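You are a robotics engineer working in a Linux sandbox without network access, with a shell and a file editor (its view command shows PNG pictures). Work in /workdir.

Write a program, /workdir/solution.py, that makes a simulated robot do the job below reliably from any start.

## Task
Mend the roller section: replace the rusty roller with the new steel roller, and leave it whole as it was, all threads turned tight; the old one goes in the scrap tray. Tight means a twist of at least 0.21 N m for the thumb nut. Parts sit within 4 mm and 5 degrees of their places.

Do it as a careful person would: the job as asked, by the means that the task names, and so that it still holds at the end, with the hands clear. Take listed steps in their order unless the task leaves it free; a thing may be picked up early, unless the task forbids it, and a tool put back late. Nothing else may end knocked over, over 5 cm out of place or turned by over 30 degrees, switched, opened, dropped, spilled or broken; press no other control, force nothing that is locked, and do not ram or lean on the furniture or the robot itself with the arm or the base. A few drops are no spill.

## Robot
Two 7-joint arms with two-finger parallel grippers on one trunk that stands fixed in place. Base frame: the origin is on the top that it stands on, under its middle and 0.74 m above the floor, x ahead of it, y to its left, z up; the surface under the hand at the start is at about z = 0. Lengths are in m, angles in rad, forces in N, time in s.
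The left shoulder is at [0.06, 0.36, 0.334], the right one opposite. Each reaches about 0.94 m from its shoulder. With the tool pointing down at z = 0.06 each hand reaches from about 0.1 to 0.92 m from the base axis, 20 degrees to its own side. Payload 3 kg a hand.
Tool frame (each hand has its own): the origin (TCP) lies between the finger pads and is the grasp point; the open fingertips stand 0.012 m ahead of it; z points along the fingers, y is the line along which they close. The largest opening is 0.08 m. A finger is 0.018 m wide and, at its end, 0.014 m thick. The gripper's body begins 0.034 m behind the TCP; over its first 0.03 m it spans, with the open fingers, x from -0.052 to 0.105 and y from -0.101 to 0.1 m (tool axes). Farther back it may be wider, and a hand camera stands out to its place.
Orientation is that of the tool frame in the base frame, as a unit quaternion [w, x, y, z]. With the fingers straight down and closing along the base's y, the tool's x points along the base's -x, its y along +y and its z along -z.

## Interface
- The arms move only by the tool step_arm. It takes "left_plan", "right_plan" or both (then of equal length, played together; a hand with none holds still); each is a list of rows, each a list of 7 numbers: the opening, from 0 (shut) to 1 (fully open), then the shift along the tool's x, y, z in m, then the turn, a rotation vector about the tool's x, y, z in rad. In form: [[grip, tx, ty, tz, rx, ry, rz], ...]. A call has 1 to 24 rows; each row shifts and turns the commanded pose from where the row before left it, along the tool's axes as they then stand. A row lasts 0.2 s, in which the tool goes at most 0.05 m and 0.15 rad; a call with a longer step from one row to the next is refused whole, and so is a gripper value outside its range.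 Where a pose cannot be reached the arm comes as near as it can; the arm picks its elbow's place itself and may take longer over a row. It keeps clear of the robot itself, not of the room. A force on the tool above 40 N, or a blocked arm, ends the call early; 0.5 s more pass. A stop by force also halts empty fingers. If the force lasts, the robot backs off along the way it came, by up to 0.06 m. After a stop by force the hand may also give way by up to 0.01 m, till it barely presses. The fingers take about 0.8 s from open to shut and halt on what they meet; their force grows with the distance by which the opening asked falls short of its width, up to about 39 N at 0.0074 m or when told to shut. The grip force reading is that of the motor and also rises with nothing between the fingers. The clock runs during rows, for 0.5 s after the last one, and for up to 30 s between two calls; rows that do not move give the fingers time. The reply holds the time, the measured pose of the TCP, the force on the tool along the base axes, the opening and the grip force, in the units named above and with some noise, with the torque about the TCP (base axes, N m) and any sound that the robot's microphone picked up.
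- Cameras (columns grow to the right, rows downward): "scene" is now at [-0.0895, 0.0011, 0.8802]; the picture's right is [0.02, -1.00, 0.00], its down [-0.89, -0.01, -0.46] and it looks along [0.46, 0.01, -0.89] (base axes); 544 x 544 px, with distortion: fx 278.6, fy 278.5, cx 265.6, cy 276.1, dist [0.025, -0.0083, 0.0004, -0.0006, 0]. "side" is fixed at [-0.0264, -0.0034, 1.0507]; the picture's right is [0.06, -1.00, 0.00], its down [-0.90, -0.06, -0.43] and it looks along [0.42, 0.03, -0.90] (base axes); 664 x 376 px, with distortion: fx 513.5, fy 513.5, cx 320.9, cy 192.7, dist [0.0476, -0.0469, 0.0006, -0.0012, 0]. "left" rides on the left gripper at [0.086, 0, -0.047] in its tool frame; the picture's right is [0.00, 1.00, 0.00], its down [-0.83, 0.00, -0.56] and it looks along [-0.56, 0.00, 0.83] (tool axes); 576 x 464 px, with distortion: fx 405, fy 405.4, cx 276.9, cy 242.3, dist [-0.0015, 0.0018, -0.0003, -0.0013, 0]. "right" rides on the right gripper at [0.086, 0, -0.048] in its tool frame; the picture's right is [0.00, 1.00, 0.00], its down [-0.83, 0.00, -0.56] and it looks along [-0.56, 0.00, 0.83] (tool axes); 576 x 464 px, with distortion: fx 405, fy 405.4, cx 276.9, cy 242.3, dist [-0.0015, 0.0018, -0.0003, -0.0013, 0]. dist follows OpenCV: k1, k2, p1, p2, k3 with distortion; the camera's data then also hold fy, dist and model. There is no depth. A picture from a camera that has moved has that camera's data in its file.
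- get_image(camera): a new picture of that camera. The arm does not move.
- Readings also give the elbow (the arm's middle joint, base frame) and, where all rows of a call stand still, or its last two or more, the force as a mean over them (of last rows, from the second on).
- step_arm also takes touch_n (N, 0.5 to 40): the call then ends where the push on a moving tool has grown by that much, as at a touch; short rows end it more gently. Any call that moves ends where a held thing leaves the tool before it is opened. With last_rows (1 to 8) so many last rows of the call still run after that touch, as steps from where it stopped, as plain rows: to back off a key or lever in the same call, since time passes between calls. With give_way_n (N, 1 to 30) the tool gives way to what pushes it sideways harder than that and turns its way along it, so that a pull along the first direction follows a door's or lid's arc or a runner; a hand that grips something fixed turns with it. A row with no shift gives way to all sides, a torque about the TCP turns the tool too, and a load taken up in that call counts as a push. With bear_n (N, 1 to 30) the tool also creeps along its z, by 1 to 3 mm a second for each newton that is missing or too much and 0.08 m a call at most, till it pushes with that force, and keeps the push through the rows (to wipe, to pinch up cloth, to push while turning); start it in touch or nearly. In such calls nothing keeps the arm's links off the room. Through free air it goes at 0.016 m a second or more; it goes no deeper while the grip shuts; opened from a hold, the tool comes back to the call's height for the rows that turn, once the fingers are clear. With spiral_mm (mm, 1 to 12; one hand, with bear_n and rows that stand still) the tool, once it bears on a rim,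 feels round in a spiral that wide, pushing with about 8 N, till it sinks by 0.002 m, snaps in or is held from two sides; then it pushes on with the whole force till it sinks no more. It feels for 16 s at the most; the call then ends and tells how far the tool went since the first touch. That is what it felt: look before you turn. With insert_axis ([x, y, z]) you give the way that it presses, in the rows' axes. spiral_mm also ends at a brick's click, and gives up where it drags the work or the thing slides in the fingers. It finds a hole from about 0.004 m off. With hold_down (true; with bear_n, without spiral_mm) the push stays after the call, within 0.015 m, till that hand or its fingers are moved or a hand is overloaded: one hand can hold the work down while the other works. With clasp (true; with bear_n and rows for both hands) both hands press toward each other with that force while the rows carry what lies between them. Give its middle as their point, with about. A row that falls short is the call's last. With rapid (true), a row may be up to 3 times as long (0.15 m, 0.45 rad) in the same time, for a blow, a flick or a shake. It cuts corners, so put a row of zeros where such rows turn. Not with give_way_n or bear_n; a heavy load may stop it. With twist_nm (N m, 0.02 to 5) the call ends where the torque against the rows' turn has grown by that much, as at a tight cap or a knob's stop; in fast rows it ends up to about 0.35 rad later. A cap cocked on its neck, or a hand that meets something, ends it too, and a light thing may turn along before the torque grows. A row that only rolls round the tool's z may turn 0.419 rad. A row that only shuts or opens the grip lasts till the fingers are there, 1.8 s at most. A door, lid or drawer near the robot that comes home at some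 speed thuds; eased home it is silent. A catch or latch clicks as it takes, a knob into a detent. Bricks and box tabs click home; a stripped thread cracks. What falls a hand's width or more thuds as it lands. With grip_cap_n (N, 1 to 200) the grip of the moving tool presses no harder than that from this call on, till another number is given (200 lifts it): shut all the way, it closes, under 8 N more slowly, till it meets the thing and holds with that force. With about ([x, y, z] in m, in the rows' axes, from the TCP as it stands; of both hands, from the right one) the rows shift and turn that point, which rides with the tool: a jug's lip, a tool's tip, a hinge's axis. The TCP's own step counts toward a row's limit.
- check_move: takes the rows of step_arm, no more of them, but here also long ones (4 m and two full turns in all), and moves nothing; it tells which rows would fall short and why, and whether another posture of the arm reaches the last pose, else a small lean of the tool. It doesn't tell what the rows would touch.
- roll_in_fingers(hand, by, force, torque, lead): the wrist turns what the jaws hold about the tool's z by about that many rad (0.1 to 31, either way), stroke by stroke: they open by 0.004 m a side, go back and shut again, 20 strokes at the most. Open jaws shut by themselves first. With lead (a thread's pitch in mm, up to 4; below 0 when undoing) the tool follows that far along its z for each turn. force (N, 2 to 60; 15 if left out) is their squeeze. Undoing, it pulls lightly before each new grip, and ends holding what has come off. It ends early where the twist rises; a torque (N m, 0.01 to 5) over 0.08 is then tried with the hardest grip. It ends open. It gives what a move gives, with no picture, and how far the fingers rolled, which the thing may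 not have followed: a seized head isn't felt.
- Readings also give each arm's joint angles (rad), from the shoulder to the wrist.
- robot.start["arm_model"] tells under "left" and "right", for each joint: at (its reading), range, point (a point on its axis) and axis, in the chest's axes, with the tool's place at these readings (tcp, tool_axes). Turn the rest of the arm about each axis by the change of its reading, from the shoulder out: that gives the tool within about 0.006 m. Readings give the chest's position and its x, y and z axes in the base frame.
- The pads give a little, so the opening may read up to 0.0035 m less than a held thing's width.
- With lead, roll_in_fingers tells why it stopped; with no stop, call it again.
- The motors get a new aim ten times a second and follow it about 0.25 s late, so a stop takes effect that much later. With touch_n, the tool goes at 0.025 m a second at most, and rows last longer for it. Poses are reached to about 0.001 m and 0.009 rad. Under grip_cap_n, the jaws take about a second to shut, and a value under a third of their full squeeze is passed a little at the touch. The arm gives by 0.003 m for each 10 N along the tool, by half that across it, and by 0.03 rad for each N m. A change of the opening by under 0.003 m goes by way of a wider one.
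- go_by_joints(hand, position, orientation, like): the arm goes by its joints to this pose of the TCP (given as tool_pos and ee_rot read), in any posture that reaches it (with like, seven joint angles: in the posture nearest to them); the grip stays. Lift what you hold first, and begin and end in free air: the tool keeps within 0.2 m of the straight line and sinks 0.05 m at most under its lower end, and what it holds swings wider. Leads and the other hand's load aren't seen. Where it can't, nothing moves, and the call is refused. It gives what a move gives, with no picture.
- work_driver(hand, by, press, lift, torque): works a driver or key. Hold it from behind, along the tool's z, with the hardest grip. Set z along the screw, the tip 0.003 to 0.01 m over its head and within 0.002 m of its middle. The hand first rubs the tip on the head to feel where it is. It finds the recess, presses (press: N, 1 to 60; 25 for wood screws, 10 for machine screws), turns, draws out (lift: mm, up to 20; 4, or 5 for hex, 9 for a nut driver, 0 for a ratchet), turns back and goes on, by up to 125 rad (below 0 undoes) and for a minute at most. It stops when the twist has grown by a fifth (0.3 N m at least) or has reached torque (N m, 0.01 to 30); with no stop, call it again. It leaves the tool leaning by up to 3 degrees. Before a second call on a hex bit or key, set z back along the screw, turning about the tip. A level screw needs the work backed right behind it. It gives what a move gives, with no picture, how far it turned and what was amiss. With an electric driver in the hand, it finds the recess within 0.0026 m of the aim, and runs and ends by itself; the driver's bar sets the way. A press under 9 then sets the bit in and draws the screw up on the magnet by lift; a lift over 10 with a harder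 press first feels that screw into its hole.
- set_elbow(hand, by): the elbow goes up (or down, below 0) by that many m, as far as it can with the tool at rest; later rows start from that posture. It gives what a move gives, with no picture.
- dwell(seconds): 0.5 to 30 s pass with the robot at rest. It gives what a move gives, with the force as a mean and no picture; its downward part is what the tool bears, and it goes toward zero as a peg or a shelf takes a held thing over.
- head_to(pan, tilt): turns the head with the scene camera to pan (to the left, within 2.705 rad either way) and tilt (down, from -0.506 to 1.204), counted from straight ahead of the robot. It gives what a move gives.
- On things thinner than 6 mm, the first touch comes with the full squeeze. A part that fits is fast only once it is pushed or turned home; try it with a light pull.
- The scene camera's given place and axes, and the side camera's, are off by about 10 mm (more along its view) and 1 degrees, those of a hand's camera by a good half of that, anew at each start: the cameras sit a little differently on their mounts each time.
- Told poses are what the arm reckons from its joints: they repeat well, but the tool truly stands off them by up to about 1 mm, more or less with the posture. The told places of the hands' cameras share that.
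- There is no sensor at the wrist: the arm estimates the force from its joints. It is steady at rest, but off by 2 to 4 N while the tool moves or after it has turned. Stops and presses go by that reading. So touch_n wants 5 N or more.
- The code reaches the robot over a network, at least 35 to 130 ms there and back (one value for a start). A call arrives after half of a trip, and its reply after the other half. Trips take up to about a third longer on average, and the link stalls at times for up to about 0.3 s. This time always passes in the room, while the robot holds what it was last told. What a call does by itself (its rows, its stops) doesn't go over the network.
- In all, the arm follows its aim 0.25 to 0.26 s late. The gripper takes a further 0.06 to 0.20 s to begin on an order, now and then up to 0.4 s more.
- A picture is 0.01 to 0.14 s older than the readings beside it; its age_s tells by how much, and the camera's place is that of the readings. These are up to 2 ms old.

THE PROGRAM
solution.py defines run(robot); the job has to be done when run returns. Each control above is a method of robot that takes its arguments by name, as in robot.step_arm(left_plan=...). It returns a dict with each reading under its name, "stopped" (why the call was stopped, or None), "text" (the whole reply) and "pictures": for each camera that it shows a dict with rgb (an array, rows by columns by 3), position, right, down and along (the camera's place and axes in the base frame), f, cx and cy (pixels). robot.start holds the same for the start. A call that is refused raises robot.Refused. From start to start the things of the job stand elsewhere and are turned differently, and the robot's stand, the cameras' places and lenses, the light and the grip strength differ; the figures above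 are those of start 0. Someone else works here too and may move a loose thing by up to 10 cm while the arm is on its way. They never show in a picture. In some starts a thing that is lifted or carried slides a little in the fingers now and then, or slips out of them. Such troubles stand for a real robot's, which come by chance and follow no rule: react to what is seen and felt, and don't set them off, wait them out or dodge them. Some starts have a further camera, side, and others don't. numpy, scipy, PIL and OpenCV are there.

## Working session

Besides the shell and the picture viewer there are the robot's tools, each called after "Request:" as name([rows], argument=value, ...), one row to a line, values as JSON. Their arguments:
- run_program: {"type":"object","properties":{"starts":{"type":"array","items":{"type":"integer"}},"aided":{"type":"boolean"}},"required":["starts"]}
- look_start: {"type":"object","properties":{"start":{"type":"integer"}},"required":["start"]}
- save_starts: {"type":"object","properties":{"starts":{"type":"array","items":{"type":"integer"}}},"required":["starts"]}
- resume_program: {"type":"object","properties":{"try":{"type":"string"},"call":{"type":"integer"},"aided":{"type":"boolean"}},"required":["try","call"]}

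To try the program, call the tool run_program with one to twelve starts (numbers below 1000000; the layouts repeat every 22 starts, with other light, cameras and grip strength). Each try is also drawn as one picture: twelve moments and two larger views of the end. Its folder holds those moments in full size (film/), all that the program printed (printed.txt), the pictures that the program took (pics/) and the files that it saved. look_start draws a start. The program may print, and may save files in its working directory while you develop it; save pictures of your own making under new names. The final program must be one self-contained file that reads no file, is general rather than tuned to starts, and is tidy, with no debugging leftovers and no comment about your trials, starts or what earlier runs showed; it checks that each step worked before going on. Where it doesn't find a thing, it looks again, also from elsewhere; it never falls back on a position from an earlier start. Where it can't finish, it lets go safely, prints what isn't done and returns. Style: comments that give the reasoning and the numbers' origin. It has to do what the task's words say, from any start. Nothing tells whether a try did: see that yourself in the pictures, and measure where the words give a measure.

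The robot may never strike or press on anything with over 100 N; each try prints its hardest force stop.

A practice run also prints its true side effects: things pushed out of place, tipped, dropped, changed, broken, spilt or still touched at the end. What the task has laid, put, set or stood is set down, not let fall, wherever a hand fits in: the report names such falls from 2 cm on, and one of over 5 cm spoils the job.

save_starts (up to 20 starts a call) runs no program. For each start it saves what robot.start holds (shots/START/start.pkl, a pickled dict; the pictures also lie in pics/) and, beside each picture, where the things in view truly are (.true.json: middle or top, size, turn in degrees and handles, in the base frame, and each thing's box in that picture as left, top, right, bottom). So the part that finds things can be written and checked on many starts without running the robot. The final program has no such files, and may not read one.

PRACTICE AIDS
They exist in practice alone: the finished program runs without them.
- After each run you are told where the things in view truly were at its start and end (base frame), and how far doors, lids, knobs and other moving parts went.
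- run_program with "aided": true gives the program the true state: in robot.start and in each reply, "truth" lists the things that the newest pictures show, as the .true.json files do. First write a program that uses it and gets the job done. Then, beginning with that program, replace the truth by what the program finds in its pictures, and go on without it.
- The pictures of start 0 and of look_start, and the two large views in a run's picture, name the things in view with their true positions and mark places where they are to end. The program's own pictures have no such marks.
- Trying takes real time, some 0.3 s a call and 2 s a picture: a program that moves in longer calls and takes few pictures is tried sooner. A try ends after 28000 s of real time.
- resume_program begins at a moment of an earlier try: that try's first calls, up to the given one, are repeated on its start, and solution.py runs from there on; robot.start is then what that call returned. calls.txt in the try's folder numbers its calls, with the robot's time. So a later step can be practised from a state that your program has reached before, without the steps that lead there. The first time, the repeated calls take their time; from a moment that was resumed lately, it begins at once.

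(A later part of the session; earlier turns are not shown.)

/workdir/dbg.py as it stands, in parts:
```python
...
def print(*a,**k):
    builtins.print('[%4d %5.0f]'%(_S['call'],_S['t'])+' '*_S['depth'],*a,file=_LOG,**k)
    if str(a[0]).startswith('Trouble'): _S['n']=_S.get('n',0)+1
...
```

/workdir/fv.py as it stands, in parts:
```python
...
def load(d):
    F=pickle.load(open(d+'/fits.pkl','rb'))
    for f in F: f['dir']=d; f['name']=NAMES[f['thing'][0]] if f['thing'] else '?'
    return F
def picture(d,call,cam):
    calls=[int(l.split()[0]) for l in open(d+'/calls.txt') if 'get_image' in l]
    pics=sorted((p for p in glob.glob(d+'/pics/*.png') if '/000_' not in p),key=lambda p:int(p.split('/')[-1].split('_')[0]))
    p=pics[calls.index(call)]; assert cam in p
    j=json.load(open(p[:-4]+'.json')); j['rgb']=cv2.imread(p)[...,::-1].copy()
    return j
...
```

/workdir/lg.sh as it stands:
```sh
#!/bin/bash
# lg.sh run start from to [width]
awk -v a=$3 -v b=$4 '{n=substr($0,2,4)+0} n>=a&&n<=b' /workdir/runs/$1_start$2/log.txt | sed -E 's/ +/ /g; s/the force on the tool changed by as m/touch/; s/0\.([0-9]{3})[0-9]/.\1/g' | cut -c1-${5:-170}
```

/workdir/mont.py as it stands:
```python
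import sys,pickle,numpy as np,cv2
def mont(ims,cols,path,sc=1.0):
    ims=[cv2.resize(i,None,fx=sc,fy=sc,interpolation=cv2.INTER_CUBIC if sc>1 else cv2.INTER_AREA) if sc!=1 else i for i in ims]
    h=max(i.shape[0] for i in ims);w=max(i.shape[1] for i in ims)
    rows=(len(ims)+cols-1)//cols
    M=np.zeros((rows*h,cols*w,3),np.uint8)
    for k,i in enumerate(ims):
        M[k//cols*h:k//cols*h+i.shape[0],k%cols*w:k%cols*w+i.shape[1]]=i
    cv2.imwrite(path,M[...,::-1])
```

Request:
resume_program(try="016_start110", call=440, aided=true)

```text
start 110: the program ran to its end; ended at 1052 s after 19 calls; force stops 0; side effects: rs nut1 is still touched; picture: runs/018_start110/film.png
truly, at the start (base frame, m): roller section frame middle [0.354, 0.014, 0.039], turned -80.0 degrees; steel roller middle [0.244, -0.006, 0.045], turned -80.0 degrees; steel roller middle [0.273, 0.345, 0.028], turned -71.0 degrees; steel roller middle [0.391, 0.021, 0.045], turned -80.0 degrees; steel roller middle [0.465, 0.034, 0.045], turned -80.0 degrees; yellow keeper bar middle [0.334, 0.127, 0.057], turned -80.0 degrees; yellow keeper bar middle [0.374, -0.098, 0.057], turned -80.0 degrees; thumb nut middle [0.334, 0.127, 0.072], turned -80.0 degrees; thumb nut middle [0.374, -0.098, 0.072], turned -80.0 degrees; rusty roller middle [0.317, 0.008, 0.045], turned -80.0 degrees; scrap tray top [0.265, -0.315, 0.004], turned -90.0 degrees; tool box lid middle [0.689, 0.47, 0.167], turned to -0.0 degrees (shut 0.0, open 105.0); leaflet middle [0.695, -0.045, 0.133], turned -91.0 degrees; scrap tray middle [0.265, -0.315, 0.02], turned -90.0 degrees; safety goggles middle [0.68, -0.52, 0.037], turned -65.0 degrees; tool box middle [0.69, 0.47, 0.062], turned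 -92.0 degrees
truly, at the end (base frame, m): roller section frame middle [0.354, 0.014, 0.039], turned -80.0 degrees; steel roller middle [0.243, -0.005, 0.045], turned -80.0 degrees; steel roller middle [0.317, 0.008, 0.045], turned -80.0 degrees; steel roller middle [0.391, 0.021, 0.045], turned -80.0 degrees; steel roller middle [0.465, 0.034, 0.045], turned -80.0 degrees; yellow keeper bar middle [0.431, 0.485, 0.007], turned -148.0 degrees; yellow keeper bar middle [0.374, -0.098, 0.057], turned -80.0 degrees; thumb nut middle [0.414, 0.245, 0.008], turned -172.0 degrees; thumb nut middle [0.374, -0.098, 0.072], turned -86.0 degrees; rusty roller middle [0.266, -0.315, 0.024], turned 89.0 degrees; scrap tray top [0.265, -0.315, 0.004], turned -90.0 degrees; scrap tray middle [0.265, -0.315, 0.02], turned -90.0 degrees; leaflet middle [0.695, -0.045, 0.133], turned -91.0 degrees
truly, parts that move: tool box lid turns from 0 (shut) to 105 (open) degrees: -0 at the start, -0 to -0 on the way, -0 at the end
[5.411, -1.571]
first t 712.6  [0.3783, -0.1016, 0.0879] F [-1.6, -1.9, 2.5] T 0.26 0.0285 q7 0.045 None None
[([0.375, -0.098, 0.079], -119.0, 0)]
centre t 714.7  [0.3753, -0.0976, 0.0879] F [-1.5, -2.1, 1.8] T 0.26 0.0437 q7 0.047 None None
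roll t 770.5  [0.3742, -0.0977, 0.0847] F [-3.0, -0.2, 2.2] T 0.32 0.0449 q7 -1.916 14.992 6
[([0.375, -0.098, 0.076], 99.0, 0)]
roll t 833.7  [0.3742, -0.098, 0.0822] F [-0.6, -1.0, 4.0] T 0.31 0.0449 q7 -1.246 14.992 7
[([0.375, -0.098, 0.073], -41.0, 0)]
roll t 872.7 the twist at the wrist rose to the torque asked for [0.3743, -0.0978, 0.0821] F [-1.8, 1.2, 2.7] T 0.61 0.0445 q7 -1.936 7.016 5
[([0.375, -0.098, 0.072], -84.0, 0)]
roll t 936.2 the twist at the wrist rose to the torque asked for [0.375, -0.0979, 0.0872] F [-1.3, 2.0, 1.7] T 0.25 0.0445 q7 -1.991 9.512 8
[([0.374, -0.098, 0.072], -85.0, 0)]
roll t 983.2 the twist at the wrist rose to the torque asked for [0.3751, -0.0977, 0.0876] F [-0.4, 0.7, 2.6] T 0.28 0.0449 q7 -1.148 6.126 5
[([0.374, -0.098, 0.072], -86.0, 0)]
roll t 1030.6 the twist at the wrist rose to the torque asked for [0.3751, -0.0972, 0.089] F [-1.3, 0.8, 1.8] T 0.34 0.0452 q7 -0.581 6.475 5
[([0.374, -0.098, 0.072], -86.0, 0)]
roll t 1049.6 the grip shut on nothing [0.3855, -0.1036, 0.0919] F [-2.9, 0.7, 0.2] T 0.35 0.0 q7 -0.6 0.716 1
[([0.374, -0.098, 0.072], -86.0, 0)]
roll t 1051.7 the jaws are shut, and hold nothing [0.3855, -0.1037, 0.0919] F [-2.9, 0.8, -0.2] T 0.35 0.0 q7 -0.6 0.0 0
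[([0.374, -0.098, 0.072], -86.0, 0)]
es: [-2.684, 0.353, -0.08, 1.548, 0.033, 1.243, -0.808]
right_elbow: [-0.11, -0.436, 0.602]
chest position: [-0.0, -0.0, 0.3339]
chest axes: [[1.0, 0.0, 0.0], [0.0, 1.0, 0.0], [0.0, 0.0, 1.0]]
head pan, tilt: [-0.002, 1.101]
fingers rolled: 0.0
strokes: 0
stopped: the jaws are shut, and hold nothing
```

```bash
cd /workdir; cat > solution.py <<'EOF'
import numpy as np
def run(robot):
    S='right'
    def tr():
        r=robot.get_image(camera=S); return [(t['centre'],t['yaw'],t['tilt']) for t in r['truth'] if t['name']=='thumb nut' and t['centre'][2]>0.06]
    def show(tag,r):
        print(tag,'t',r['t'],(r['stopped'] or '')[:100],r[S+'_tool_pos'],'F',r[S+'_wrist_force'],'T',r[S+'_torque'][2],r[S+'_finger_gap'],'q7',r[S+'_joint angles'][6],r.get('fingers rolled'),r.get('strokes'))
    show('start',robot.start); print(tr())
    r=robot.step_arm(right_plan=[[0,0,0,0,0,0,0]]*4,bear_n=8,spiral_mm=4); show('spiral',r); print(tr())
    print({k:v for k,v in r.items() if k not in('text','truth','pictures') and not k.startswith(('left','right','chest','head'))})
    r=robot.dwell(seconds=0.5); show('dwell',r)
    r=robot.step_arm(right_plan=[[0,0,0,0.000025,0,0,0.125]]*8,about=[0.005,0,0]); show('first',r); print(tr())
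    r=robot.step_arm(right_plan=[[0.55,0,0,0,0,0,0]]*2+[[0.55,0.005,0,0,0,0,0]]+[[0.55,0,0,0,0,0,0]]*2); show('centre',r)
    for by in (31,9,3,3):
        r=robot.roll_in_fingers(hand=S,by=by,force=30,torque=0.3,lead=1.25); show('roll',r); print(tr())
EOF
```

```text
(no output)
```

Request:
resume_program(try="016_start126", call=527, aided=true)

```text
start 126: the program ran to its end; ended at 1069 s after 15 calls; force stops 0; side effects: none; picture: runs/019_start126/film.png
truly, at the start (base frame, m): roller section frame middle [0.251, 0.037, 0.039], turned -89.0 degrees; steel roller middle [0.139, 0.035, 0.045], turned -89.0 degrees; steel roller middle [0.416, 0.256, 0.02], turned -12.0 degrees; steel roller middle [0.289, 0.037, 0.045], turned -89.0 degrees; steel roller middle [0.364, 0.038, 0.045], turned -89.0 degrees; yellow keeper bar middle [0.249, 0.151, 0.057], turned -89.0 degrees; yellow keeper bar middle [0.253, -0.077, 0.057], turned -89.0 degrees; thumb nut middle [0.249, 0.151, 0.072], turned -89.0 degrees; thumb nut middle [0.253, -0.077, 0.072], turned -89.0 degrees; rusty roller middle [0.214, 0.036, 0.045], turned -89.0 degrees; scrap tray top [0.265, -0.265, 0.004], turned -90.0 degrees; tool box lid middle [0.689, 0.52, 0.167], turned to -0.0 degrees (shut 0.0, open 105.0); leaflet middle [0.697, 0.015, 0.133], turned -90.0 degrees; scrap tray middle [0.265, -0.265, 0.02], turned -90.0 degrees; tool box middle [0.69, 0.52, 0.062], turned -92.0 degrees; safety goggles middle [0.68, -0.47, 0.037], turned -65.0 degrees
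truly, at the end (base frame, m): roller section frame middle [0.251, 0.037, 0.039], turned -89.0 degrees; steel roller middle [0.139, 0.035, 0.045], turned -89.0 degrees; steel roller middle [0.213, 0.037, 0.045], turned -89.0 degrees; steel roller middle [0.288, 0.037, 0.045], turned -89.0 degrees; steel roller middle [0.363, 0.038, 0.045], turned -89.0 degrees; yellow keeper bar middle [0.249, 0.151, 0.057], turned -89.0 degrees; yellow keeper bar middle [0.253, -0.077, 0.057], turned -89.0 degrees; thumb nut middle [0.249, 0.151, 0.072], turned -123.0 degrees; thumb nut middle [0.253, -0.077, 0.072], turned -121.0 degrees; rusty roller middle [0.265, -0.266, 0.024], turned 90.0 degrees; scrap tray top [0.265, -0.265, 0.004], turned -90.0 degrees; roller cradle middle [0.25, 0.36, 0.01], turned -90.0 degrees; scrap tray middle [0.265, -0.265, 0.02], turned -90.0 degrees
truly, parts that move: tool box lid turns from 0 (shut) to 105 (open) degrees: -0 at the start, -0 to -0 on the way, -0 at the end
start t 901.0 stopped in row 3 (right hand): the force on the tool changed by as much as was asked; the commanded  [0.2437, 0.1512, 0.0947] F [-0.2, -1.8, 0.1] T -0.05 0.029 q7 -1.309 None None
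[([0.249, 0.151, 0.085], 68.0, 0), ([0.253, -0.077, 0.072], -121.0, 0)]
spiral t 907.1 stopped in row 4 (right hand): it sank and bears again, or is held from two sides; the commanded pos [0.2436, 0.1508, 0.0889] F [1.1, 0.7, -0.1] T 0.05 0.029 q7 -1.29 None None
[([0.249, 0.151, 0.079], 68.0, 0), ([0.253, -0.077, 0.072], -121.0, 0)]
{'stopped': 'stopped in row 4 (right hand): it sank and bears again, or is held from two sides; the commanded pose is now the measured one', 't': 907.1, 'the right tool went since the first touch': [-0.0001, -0.0001, -0.0002], 'stopped in row 4 (right hand)': 'it sank and bears again, or is held from two sides; the commanded pose is now the measured one'}
dwell t 908.3  [0.2436, 0.1508, 0.0889] F [0.7, 0.7, 0.0] T 0.06 0.029 q7 -1.288 None None
first t 910.7  [0.2463, 0.1552, 0.0889] F [-0.3, 2.1, -1.8] T 0.07 0.029 q7 -0.398 None None
[([0.249, 0.151, 0.079], 11.0, 0), ([0.253, -0.077, 0.072], -121.0, 0)]
centre t 912.6  [0.2488, 0.1508, 0.0884] F [-0.2, 0.6, -1.7] T -0.03 0.0438 q7 -0.403 None None
roll t 980.8  [0.2492, 0.1508, 0.0837] F [-0.2, -1.4, -0.3] T -0.28 0.0447 q7 2.08 18.85 7
[([0.249, 0.151, 0.075], 17.0, 0), ([0.253, -0.077, 0.072], -121.0, 0)]
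roll t 1021.0  [0.2493, 0.1507, 0.0819] F [1.1, -1.4, -1.7] T -0.23 0.0447 q7 1.772 9.006 4
[([0.249, 0.151, 0.074], -138.0, 0), ([0.253, -0.077, 0.072], -121.0, 0)]
roll t 1044.7  [0.2487, 0.1509, 0.0808] F [-0.1, -0.8, 2.2] T -0.12 0.0447 q7 1.522 3.002 3
[([0.249, 0.151, 0.073], 50.0, 0), ([0.253, -0.077, 0.072], -121.0, 0)]
roll t 1068.6  [0.2492, 0.1507, 0.0806] F [1.0, -1.8, -1.7] T -0.3 0.0447 q7 1.367 3.002 3
[([0.249, 0.151, 0.072], -123.0, 0), ([0.253, -0.077, 0.072], -121.0, 0)]
```

```bash
cd /workdir; ./lg.sh 016 114 0 400 200 | head -90
```

```text
[ 7 17] survey -
[ 7 17] overview -
[ 9 18] head_matches frame [0.27 0.12 0.16] ERR [-2. -6. 0.] 0.2 tilt 0 ; [0.4 0.14 0.16] ERR [122. 14. 0.] 0.2 tilt 0
[ 9 18] head_matches scrap tray [ 0.26 -0.23 1.54] ; [ 0.26 -0.14 1.6 ] 
[ 9 18] head_matches new roller [ 0.68 -0.15 3.1 ] ERR [ 293. -300. -25.] 78.7 tilt 0 ; [-0.04 -0.32 0.2 ] ERR [-205. -428. -25.] -87.3 tilt 0
[ 31 75] calibrate right share 0.85 mount [ .005 -.003 0.001 .004 .003 .019] frame [ .273 .128 -.000 -.002 .002 .132] ERR [-2.3 -1.7 -0.1] -1.4 tilt 0
[ 58 129] calibrate left share 0.92 mount [ .000 .003 .002 -.007 -.002 .000] frame [ .275 .129 .000 -.000 .000 .156] ERR [-0.4 -0.7 0.1] -0.0 tilt 0
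[ 61 134] measure scrap tray 1.00 [ .265 -.215 0.02 0. .000 1.5746] d [ 3.3 16.5 0. 0. 0.1 29.8] ERR [ 0.3 -0.5 0. ] 0.2 tilt 0 | 0:177/177
[ 70 154] measure new roller 0.00 [ .696 -.147 .012 0. -.006 3.0901] d [ 16.6 5.1 -7.6 0. -6.3 -11.6] ERR [ 309.6 -294.9 -32.6] 78.1 tilt 0 | 0:12/64 1:3/12 2:13/64 3:6/13 4:3/12 5:2/10
[ 70 154] best_fit new roller 0.50 [ .605 -.070 .029 -0. -.015 1.8197] ERR [ 218.1 -217.8 -15.3] 5.3 tilt 0
[ 73 161] best_fit new roller 0.67 [ .626 .051 .028 -0. .005 1.8338] ERR [239.7 -95.7 -16.1] 6.1 tilt 0
[ 73 161] best_fit new roller 0.65 [ .601 -0.062 .092 0. -.009 1.8239] ERR [ 214.7 -209. 47.1] 5.5 tilt 0
[ 76 168] measure new roller 0.42 [.618 .047 .018 0. .031 1.8792] d [ -8.1 -4.1 -10.2 0. 25.5 45.4] ERR [231.6 -99.8 -26.3] 8.7 tilt 0 | 0:20/40 1:5/8 2:11/40 3:1/8 4:3/7 5:7/8
[ 76 168] best_fit new roller 0.54 [ .552 .062 .030 -0. -.002 1.8226] ERR [165.2 -84.8 -14.1] 5.4 tilt 0
[ 79 173] measure new roller 0.58 [ .549 .060 .027 -0. -.001 1.8233] d [-2.6 -1.8 -3. 0. 1.6 0.7] ERR [162.6 -86.6 -17.1] 5.5 tilt 0 | 0:41/41 1:0/8 2:6/40 3:4/8 4:5/8 5:5/7
[ 79 173] best_fit new roller 0.58 [ .530 .143 .024 -0. -0. 1.8223] ERR [143.2 -3.4 -20.8] 5.4 tilt 0
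[ 82 179] measure new roller 0.41 [ .601 -.043 .098 0. -.009 1.8325] d [-0.1 18.7 6.1 -0. 0.3 8.5] ERR [ 214.5 -190.3 53.2] 6.0 tilt 0 | 0:16/50 1:3/10 2:23/50 3:5/10 4:6/9 5:2/9
[ 82 179] best_fit new roller 0.50 [ .550 -.011 .086 -0. .002 1.8183] ERR [ 163.1 -158.1 41.5] 5.2 tilt 0
[ 85 185] measure new roller 0.41 [ .537 -.011 0.091 -0. .003 1.8189] d [-12.5 -0.7 4.5 0. 0.9 0.5] ERR [ 150.6 -158.8 46. ] 5.2 tilt 0 | 0:51/51 1:0/10 2:15/50 3:1/10 4:0/8 5:2/9
[ 85 185] best_fit new roller 0.60 [ .507 0.058 .114 0. -0.02 1.8312] ERR [120.4 -89. 69.9] 5.9 tilt 0
[ 85 185] overview right
[ 92 200] head_matches new roller [-0.04 -0.32 0.2 ] ERR [-205. -428. -25.] -87.3 tilt 0 ; [ 0.68 -0.15 3.1 ] ERR [ 293. -300. -25.] 78.7 tilt 0
[ 95 210] REFUSED go_by_joints it found no way there; nothing moved
[ 95 210] Trouble: it found no way there; nothing moved.
[ 95 210] recover left
[ 97 212] survey left
[ 97 212] overview left
[ 103 223] head_matches frame [0.27 0.12 0.16] ERR [-2. -6. 0.] 0.2 tilt 0 ; [0.4 0.14 0.16] ERR [122. 14. 0.] 0.2 tilt 0
[ 103 223] head_matches scrap tray [ 0.26 -0.23 1.54] ; [ 0.26 -0.14 1.66] 
[ 103 223] head_matches new roller [ 0.68 -0.15 3.1 ] ERR [ 293. -300. -25.] 78.7 tilt 0 ; [-0.04 -0.32 0.2 ] ERR [-205. -428. -25.] -87.3 tilt 0
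[ 125 275] calibrate right share 0.84 mount [ .005 -.003 .001 .002 .005 .018] frame [ .273 .128 -0. -0.002 .001 .134] ERR [-2.1 -1.6 -0. ] -1.3 tilt 0
[ 152 329] calibrate left share 0.91 mount [ .000 .003 .002 -.007 -.004 .004] frame [ .275 .129 .000 -.000 .000 .152] ERR [-0.4 -0.6 0.1] -0.2 tilt 0
[ 155 334] measure scrap tray 1.00 [ .265 -.215 .019 -0. .000 1.5706] d [ 3.1 16.2 -0.3 -0. 0.2 25.7] ERR [ 0.1 -0.8 -0.3] -0.0 tilt 0 | 0:176/176
[ 164 357] measure new roller 0.00 [ .702 -.140 .005 -0. -.016 3.076 ] d [ 22.3 12.8 -14.9 -0. -16.1 -25.7] ERR [ 315.3 -287.2 -39.9] 77.2 tilt 0 | 0:8/63 1:10/12 2:15/63 3:5/13 4:2/12 5:0/10
[ 164 357] best_fit new roller 0.51 [ .603 -0.069 .025 -0. -.002 1.824 ] ERR [ 216.8 -216. -19.8] 5.5 tilt 0
[ 167 365] measure new roller 0.00 [ .592 -.057 .012 -0. -.004 1.8233] d [-11.7 11.7 -12.4 -0. -2.4 -0.7] ERR [ 205.1 -204.3 -32.3] 5.5 tilt 0 | 0:39/39 1:1/8 2:19/39 3:4/8 4:2/7 5:0/8
[ 167 365] best_fit new roller 0.53 [ .673 -.134 .023 -0. -0.004 .018] ERR [ 286.7 -281.6 -21.1] 82.1 tilt 0
[ 170 372] best_fit new roller 0.67 [.625 .053 .028 0. .003 1.8382] ERR [238.7 -93.9 -16.9] 6.3 tilt 0
[ 170 372] best_fit new roller 0.72 [ .587 -0.011 .085 0. -.008 1.8239] ERR [ 200.8 -158. 40.4] 5.5 tilt 0
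[ 173 378] measure new roller 0.57 [ .587 -.005 .075 0. .003 1.8448] d [ 0.1 5.7 -10.3 -0. 12.6 20.9] ERR [ 200.9 -152.3 30.1] 6.7 tilt 0 | 0:19/47 1:4/9 2:31/47 3:7/9 4:7/8 5:5/9
[ 173 378] best_fit new roller 0.64 [ .523 .076 .093 -0. -.011 1.8284] ERR [136.5 -70.9 48.3] 5.8 tilt 0
[ 176 384] measure new roller 0.53 [ .505 .080 .105 -0. -.017 1.8312] d [-17.7 4.7 12. -0. -6.2 2.8] ERR [118.8 -66.2 60.3] 5.9 tilt 0 | 0:54/54 1:2/11 2:28/53 3:4/10 4:3/10 5:3/9
[ 176 384] best_fit new roller 0.58 [ 0.53 -.002 0.1 -0. .001 1.8217] ERR [ 143. -149.7 55. ] 5.4 tilt 0
[ 179 389] measure new roller 0.00 [.619 .049 .012 0. .020 1.8754] d [ -5.8 -3.9 -15.8 0. 16.9 37.3] ERR [232.9 -97.8 -32.7] 8.5 tilt 0 | 0:18/39 1:5/8 2:8/39 3:5/8 4:4/7 5:5/7
[ 179 389] best_fit new roller 0.55 [ .552 .062 .030 0. -.001 1.8239] ERR [165.6 -84.4 -14.3] 5.5 tilt 0
[ 182 395] measure new roller 0.52 [ .547 .062 .032 -0. -.001 1.8245] d [-5.2 0.3 2.1 -0. 0.3 0.7] ERR [160.4 -84.1 -12.2] 5.5 tilt 0 | 0:41/41 1:1/8 2:6/41 3:4/8 4:5/8 5:4/7
[ 182 395] best_fit new roller 0.57 [ 0.561 .008 .033 -0. .009 1.8158] ERR [ 174. -138.4 -11.3] 5.0 tilt 0
[ 182 395] overview right
[ 188 410] head_matches new roller [ 0.68 -0.15 3.1 ] ERR [ 293. -300. -25.] 78.7 tilt 0 ; [ 0.64 -0.15 3.1 ] ERR [ 248. -297. -25.] 78.7 tilt 0
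[ 191 421] REFUSED go_by_joints it found no way there; nothing moved
[ 191 421] Trouble: it found no way there; nothing moved.
[ 191 421] recover left
[ 193 423] survey left
[ 193 423] overview left
[ 198 434] head_matches frame [0.27 0.12 0.16] ERR [-2. -6. 0.] 0.2 tilt 0 ; [0.4 0.14 0.16] ERR [122. 14. 0.] 0.2 tilt 0
[ 198 434] head_matches scrap tray [ 0.26 -0.23 1.54] ; [ 0.26 -0.14 1.6 ] 
[ 198 434] head_matches new roller [ 0.68 -0.15 3.1 ] ERR [ 293. -300. -25.] 78.7 tilt 0 ; [-0.04 -0.32 0.2 ] ERR [-205. -428. -25.] -87.3 tilt 0
[ 220 488] calibrate right share 0.87 mount [ .005 -.003 .001 .004 .003 .017] frame [ .273 .128 0. -.001 .002 .134] ERR [-2.1 -1.7 0. ] -1.3 tilt 0
[ 247 542] calibrate left share 0.92 mount [ .000 .003 .002 -.006 -.001 -.001] frame [ .275 .129 -0. -.000 .001 0.159 ] ERR [-0.7 -0.7 -0. ] 0.1 tilt 0
[ 250 547] measure scrap tray 1.00 [ .265 -.215 .019 .000 .000 1.5771] d [ 3.3 16.5 -0.1 0.1 0.1 32.2] ERR [ 0.3 -0.5 -0.1] 0.4 tilt 0 | 0:176/176
[ 259 569] measure new roller 0.00 [ .702 -.139 .005 0. -0.02 3.0685] d [ 22.8 13.4 -14.4 0. -20. -33.2] ERR [ 315.8 -286.6 -39.4] 76.8 tilt 0 | 0:8/63 1:10/12 2:12/63 3:5/13 4:2/12 5:1/10
[ 259 569] best_fit new roller 0.47 [ .604 -0.07 .028 -0. -.014 1.8203] ERR [ 217.8 -217. -16.6] 5.3 tilt 0
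[ 262 575] best_fit new roller 0.67 [ .626 .051 .030 -0. 0.005 1.8232] ERR [239.9 -95.2 -14.4] 5.5 tilt 0
[ 262 575] best_fit new roller 0.69 [ .578 .026 .080 -0. -.016 1.8434] ERR [ 191.1 -120.9 35.8] 6.6 tilt 0
[ 265 581] measure new roller 0.45 [ .584 .012 .068 -0. -.031 1.8225] d [ 6.5 -13.5 -12.2 0. -15.1 -20.9] ERR [ 197.6 -134.4 23.6] 5.4 tilt 0 | 0:17/46 1:6/9 2:14/46 3:0/9 4:6/9 5:7/8
[ 265 581] best_fit new roller 0.58 [ .520 .084 .092 0. -.008 1.8279] ERR [133.3 -62.9 47.6] 5.7 tilt 0
[ 268 586] measure new roller 0.54 [ .503 .083 .107 -0. -.011 1.8298] d [-17. -0.6 15. -0. -3.1 1.9] ERR [116.3 -63.5 62.6] 5.8 tilt 0 | 0:54/54 1:3/11 2:26/54 3:4/11 4:4/10 5:3/9
[ 268 586] best_fit new roller 0.58 [ 0.529 -.000 0.1 -0. .002 1.8232] ERR [ 142. -147.8 55. ] 5.5 tilt 0
[ 271 593] measure new roller 0.42 [ .623 .039 .023 -0. .020 1.851 ] d [ -3.6 -12.5 -7.2 -0. 15.8 27.8] ERR [ 236.3 -107.7 -21.6] 7.1 tilt 0 | 0:22/40 1:7/8 2:7/40 3:1/8 4:2/8 5:5/7
[ 271 593] best_fit new roller 0.54 [ .552 .061 .031 0. -.000 1.8246] ERR [165.6 -85.2 -13.7] 5.5 tilt 0
[ 274 598] measure new roller 0.55 [ .546 .062 0.033 -0. -.000 1.8242] d [-5.8 0.4 1.6 -0. -0.1 -0.4] ERR [159.9 -84.8 -12. ] 5.5 tilt 0 | 0:42/42 1:3/8 2:8/41 3:4/8 4:6/8 5:4/7
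[ 274 598] best_fit new roller 0.55 [ .546 .062 .033 -0. -.002 1.8256] ERR [159.5 -84.7 -11.4] 5.6 tilt 0
[ 274 598] overview right
[ 280 613] head_matches new roller [ 0.68 -0.15 3.1 ] ERR [ 293. -300. -25.] 78.7 tilt 0 ; [-0.04 -0.32 0.2 ] ERR [-205. -428. -25.] -87.3 tilt 0
[ 283 625] REFUSED go_by_joints it found no way there; nothing moved
[ 283 625] Trouble: it found no way there; nothing moved.
[ 283 625] recover left
[ 285 627] survey left
[ 285 627] overview left
[ 291 638] head_matches frame [0.27 0.12 0.16] ERR [-2. -6. 0.] 0.2 tilt 0 ; [0.4 0.14 0.16] ERR [122. 14. 0.] 0.2 tilt 0
[ 291 638] head_matches scrap tray [ 0.26 -0.23 1.54] ; [ 0.26 -0.14 1.6 ] 
[ 291 638] head_matches new roller [ 0.68 -0.15 3.1 ] ERR [ 293. -300. -25.] 78.7 tilt 0 ; [-0.04 -0.32 0.2 ] ERR [-205. -428. -25.] -87.3 tilt 0
[ 313 692] calibrate right share 0.85 mount [ .005 -.003 0.001 .003 .005 .018] frame [ .273 .128 0. -0.002 .002 .133] ERR [-2.3 -1.7 0. ] -1.3 tilt 0
[ 340 745] calibrate left share 0.92 mount [ .000 .003 .002 -.007 -.003 .002] frame [ .275 .129 0. -.000 .001 .154] ERR [-0.3 -0.7 0. ] -0.1 tilt 0
[ 343 750] measure scrap tray 1.00 [ .265 -0.216 .019 -0. .000 1.5725] d [ 3.2 16. -0.1 -0. 0.1 27.7] ERR [ 0.2 -1. -0.1] 0.1 tilt 0 | 0:177/177
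[ 353 771] measure new roller 0.00 [ .701 -.140 .004 -0. .002 3.0977] d [ 21.9 12.5 -15.6 -0. 2.5 -4. ] ERR [ 314.9 -287.5 -40.6] 78.5 tilt 0 | 0:6/63 1:7/12 2:9/63 3:5/13 4:4/12 5:3/10
[ 353 771] best_fit new roller 0.00 [ .595 -.047 .007 0. .010 1.8258] 
[ 356 778] best_fit new roller 0.63 [ .578 .017 .017 0. -.003 1.818 ] ERR [ 191.3 -129.6 -27.3] 5.2 tilt 0
[ 356 778] best_fit new roller 0.58 [ .593 -.036 .079 0. .000 1.7645] ERR [ 206.2 -183.9 34.3] 2.1 tilt 0
[ 359 785] measure new roller 0.00 [ 0.571 .012 .014 0. -.000 1.8212] d [-7.3 -4.6 -3.4 0. 2.7 3.2] ERR [ 184. -134.2 -30.7] 5.3 tilt 0 | 0:40/40 1:4/8 2:13/39 3:0/8 4:2/8 5:6/7
```

```bash
cd /workdir; cat > t20.py <<'EOF'
from fv import *
d='runs/016_start114'
p=picture(d,9,'scene'); im=cv2.resize(p['rgb'],None,fx=2,fy=2,interpolation=cv2.INTER_CUBIC)[200:900]
cv2.imwrite('v/a.png',im[...,::-1])
F=load(d); print([ (t['name'],t.get('centre'),t['yaw']) for t in F[0]['truth'] if 'roller' in t['name']])
EOF
python3 t20.py; cat lay.py | head -30; ls shots | wc -l; ls shots/4
```

```text
[('roller section frame', [0.276, 0.13, 0.039], -81.0), ('steel roller', [0.165, 0.113, 0.045], -81.0), ('steel roller', [0.256, 0.428, 0.028], -56.0), ('steel roller', [0.313, 0.136, 0.045], -81.0), ('steel roller', [0.387, 0.147, 0.045], -81.0), ('rusty roller', [0.239, 0.124, 0.045], -81.0), ('roller cradle', [0.256, 0.428, 0.01], -56.0)]
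import json,glob,pickle,numpy as np
def things(s):
    th={}
    for f in glob.glob(f'shots/{s}/pics/*.true.json'):
        for t in json.load(open(f))['things']:
            if 'centre' in t: th[(t['name'],tuple(t['centre']))]=t
    return list(th.values())
def layout(s):
    T=things(s)+ (things(s+22) if s+22<40 else [])
    g=lambda n:[t for t in T if t['name']==n]
    fr=g('roller section frame'); tr=[t for t in T if 'tray' in t['name']]
    nw=[t for t in g('steel roller') if t['centre'][2]<0.04]
    return fr[0] if fr else None,tr[0] if tr else None,nw[0] if nw else None,T
if __name__=='__main__':
    for s in range(22):
        fr,tr,nw,T=layout(s)
        st=pickle.load(open(f'shots/{s}/start.pkl','rb'))
        f=lambda t: None if t is None else (t['centre'],t['yaw'])
        print(s,'F',f(fr),'T',f(tr),'N',f(nw),st['chest position'],np.round(st['arm_model']['left']['point'][1],3))
    print(sorted({t['name'] for s in range(40) for t in things(s)}))
40
pics
start.pkl
```

View /workdir/v/a.png

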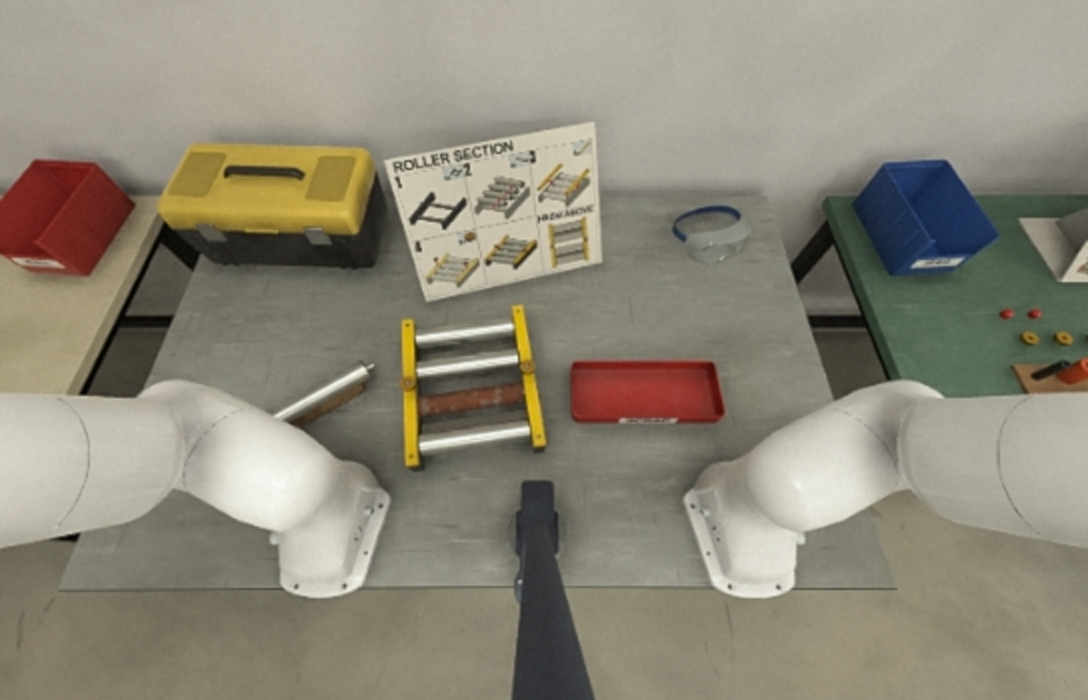

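```bash
cd /workdir; python3 lay.py | cut -c1-130; ./lg.sh 016 121 160 330 170 | grep -v unreach | head -50
```

```text
0 F ([0.354, 0.014, 0.039], -80.0) T ([0.265, -0.315, 0.02], -90.0) N ([0.273, 0.345, 0.028], -71.0) [-0.0002, 0.0, 0.3339] [0.06 
1 F ([0.283, -0.036, 0.039], -94.0) T ([0.265, -0.365, 0.02], -90.0) N ([0.202, 0.291, 0.028], -104.0) [-0.0, -0.0, 0.334] [0.06 0
2 F ([0.224, -0.025, 0.039], -84.0) T ([0.265, -0.365, 0.02], -90.0) N ([0.343, 0.295, 0.028], -64.0) [0.0, -0.0, 0.3341] [0.06 0.
3 F ([0.285, 0.085, 0.039], -84.0) T ([0.313, -0.144, 0.02], 0.0) N ([0.357, 0.388, 0.028], -74.0) [-0.0001, -0.0, 0.334] [0.06 0.
4 F ([0.276, 0.13, 0.039], -81.0) T None N ([0.256, 0.428, 0.028], -56.0) [-0.0, -0.0001, 0.3341] [0.06 0.36 0.  ]
5 F ([0.385, 0.057, 0.039], -102.0) T ([0.265, -0.265, 0.02], -90.0) N ([0.32, 0.354, 0.028], -66.0) [0.0001, -0.0001, 0.334] [0.0
6 F ([0.341, -0.013, 0.039], -89.0) T ([0.265, -0.365, 0.02], -90.0) N ([0.245, 0.268, 0.028], -69.0) [-0.0001, -0.0002, 0.3339] [
7 F ([0.266, -0.049, 0.039], -78.0) T ([0.265, -0.365, 0.02], -90.0) N ([0.331, 0.275, 0.028], -77.0) [0.0001, -0.0, 0.334] [0.06 
8 F ([0.298, 0.003, 0.039], -77.0) T ([0.265, -0.365, 0.02], -90.0) N ([0.402, 0.345, 0.02], 93.0) [0.0001, -0.0001, 0.3341] [0.06
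9 F ([0.279, 0.081, 0.039], -86.0) T ([0.265, -0.265, 0.02], -90.0) N ([0.346, 0.383, 0.028], -76.0) [-0.0, 0.0, 0.334] [0.06 0.36
10 F ([0.282, 0.038, 0.039], -90.0) T ([0.265, -0.265, 0.02], -90.0) N ([0.386, 0.326, 0.02], 97.0) [-0.0, -0.0002, 0.334] [0.06 0
11 F ([0.309, -0.143, 0.039], -97.0) T ([0.265, -0.465, 0.02], -90.0) N ([0.176, 0.14, 0.028], -95.0) [-0.0, 0.0001, 0.334] [0.06 
12 F ([0.311, 0.15, 0.039], -80.0) T ([0.265, -0.165, 0.02], -90.0) N ([0.422, 0.457, 0.02], 115.0) [-0.0001, 0.0, 0.3339] [0.06 0
13 F ([0.362, 0.07, 0.039], -88.0) T None N ([0.22, 0.329, 0.028], -125.0) [0.0001, -0.0, 0.334] [0.06 0.36 0.  ]
14 F ([0.376, -0.003, 0.039], -90.0) T ([0.265, -0.365, 0.02], -90.0) N ([0.205, 0.283, 0.028], -102.0) [0.0, -0.0001, 0.3343] [0.
15 F ([0.336, -0.126, 0.039], -89.0) T ([0.265, -0.465, 0.02], -90.0) N ([0.174, 0.175, 0.02], 87.0) [0.0001, 0.0001, 0.3341] [0.0
16 F ([0.251, 0.037, 0.039], -89.0) T ([0.265, -0.265, 0.02], -90.0) N ([0.417, 0.256, 0.02], -12.0) [-0.0002, 0.0002, 0.3339] [0.
17 F ([0.282, -0.134, 0.039], -88.0) T ([0.265, -0.465, 0.02], -90.0) N ([0.158, 0.145, 0.028], -120.0) [-0.0, -0.0, 0.3341] [0.06
18 F ([0.317, -0.029, 0.039], -95.0) T ([0.265, -0.365, 0.02], -90.0) N ([0.265, 0.29, 0.028], -74.0) [0.0001, -0.0001, 0.3341] [0
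19 F ([0.23, 0.064, 0.039], -85.0) T None N ([0.455, 0.361, 0.02], 43.0) [0.0, 0.0001, 0.3342] [0.06 0.36 0.  ]
20 F ([0.344, 0.066, 0.039], -94.0) T None N ([0.398, 0.338, 0.02], -116.0) [0.0001, 0.0001, 0.334] [0.06 0.36 0.  ]
21 F ([0.394, -0.027, 0.039], -91.0) T ([0.265, -0.365, 0.02], -90.0) N ([0.136, 0.16, 0.02], -90.0) [-0.0, -0.0001, 0.334] [0.06 
['leaflet', 'roller cradle', 'roller section frame', 'rusty roller', 'safety goggles', 'scrap tray', 'steel roller', 'thumb nut', 
[ 169 314] measure thumb nut 0.94 [ 0.296 -.256 .072 -.004 .001 -.109] d [-1.5 1.1 0.2 -4.4 -0.3 0. ] ERR [0. 0.7 0.3] 0.0 tilt 0 | 0:60/63 1:16/17
[ 172 316] measure thumb nut 0.98 [ .295 -.255 .072 -.002 .003 -.109] d [-0.3 0.5 -0.1 2.2 1.9 0. ] ERR [-0.3 1.2 0.1] 0.0 tilt 0 | 0:67/69 1:18/18
[ 186 330] grasp thumb nut [ .295 -.255 0.08 -.001 .001 -1.201 ] hold 0.0 gap .029 F 34.3
[ 186 330] unscrew thumb nut left
[ 217 407] park left
[ 217 407] free_spots thumb nut [ 0.1 -0.22 1.587] room 0.040
[ 219 410] stop: the held thing left the tool; the com z .115 F [-0.6, -1.1, -0.5] grip 0.0 25.4
[ 219 410] Trouble: the left arm stopped in row 10 (left hand): the held thing left the tool; the commanded pose is now the measured one.
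[ 219 410] recover left
[ 221 412] take_off thumb nut left
[ 224 416] measure thumb nut 0.00 [.328 .009 .007 0. 0. .408] d [0. 0. 0. 0. 0. 0.] ERR [-12.9 -56.8 -0.5] 0.0 tilt 0 | 
[ 224 416] best_fit thumb nut 0.00 [ .236 -.006 .007 0. 0. 0. ] 
[ 227 419] best_fit thumb nut 0.55 [ .508 .059 .026 -.000 -.000 0. ] ERR [167.2 -6.8 18.2] 0.0 tilt 0
[ 227 419] best_fit thumb nut 0.53 [.455 .059 0.074 .000 .000 0. ] ERR [114.8 -6.3 66. ] 0.0 tilt 0
[ 230 424] measure thumb nut 0.07 [ .509 0.06 .027 -.000 -.000 0. ] d [ 1. 0.8 1.3 -0.1 0. 0. ] ERR [168.1 -6. 19.5] 0.0 tilt 0 | 0:4/54 1:0/14
[ 230 424] best_fit thumb nut 0.21 [ .527 0.056 .022 .000 .000 -0. ] ERR [186.7 -10. 14.4] 0.0 tilt 0
[ 230 424] overview left
[ 237 438] head_matches thumb nut [ 0.48 -0.31 0. ] ERR [ 192. -100. -0.5] 0.0 tilt 180 ; [ 0.18 -0.27 0. ] ERR [-102. -64. -0.5] 0.0 tilt 180
[ 242 448] best_fit thumb nut 0.37 [ .308 -.323 .008 .000 .000 0. ] ERR [ 21.5 -114.6 0.1] 0.0 tilt 180
[ 242 448] best_fit thumb nut 0.65 [ .653 -0.156 .072 -0. .000 -0. ] ERR [366.5 53. 64.1] 0.0 tilt 180
[ 252 470] measure thumb nut 0.00 [ .653 -0.156 .072 -0. .000 -0. ] d [0. 0. 0. 0. 0. 0.] ERR [366.5 53. 64.1] 0.0 tilt 180 | 
[ 252 470] best_fit thumb nut 0.46 [ .596 -.272 .071 .000 .000 0. ] ERR [309.1 -63.6 63.2] 0.0 tilt 180
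[ 255 474] best_fit thumb nut 0.00 [ 0.323 -0.354 .007 0. 0. 0. ] 
[ 255 474] best_fit thumb nut 0.46 [ .160 -.233 .072 .000 -.000 0. ] ERR [-126.2 -24.7 64.1] 0.0 tilt 180
[ 265 498] best_fit thumb nut 0.75 [ .293 .188 0.006 -.000 .000 -0. ] ERR [-47.6 122.5 -2. ] 0.0 tilt 0
[ 265 498] best_fit thumb nut 0.40 [ 0.282 .148 .073 .000 .000 -0. ] ERR [-59. 82.8 65.1] 0.0 tilt 0
[ 270 510] REFUSED go_by_joints it found no way there; nothing moved
[ 270 510] Trouble: it found no way there; nothing moved.
[ 270 510] recover left
[ 272 512] take_off thumb nut left
```

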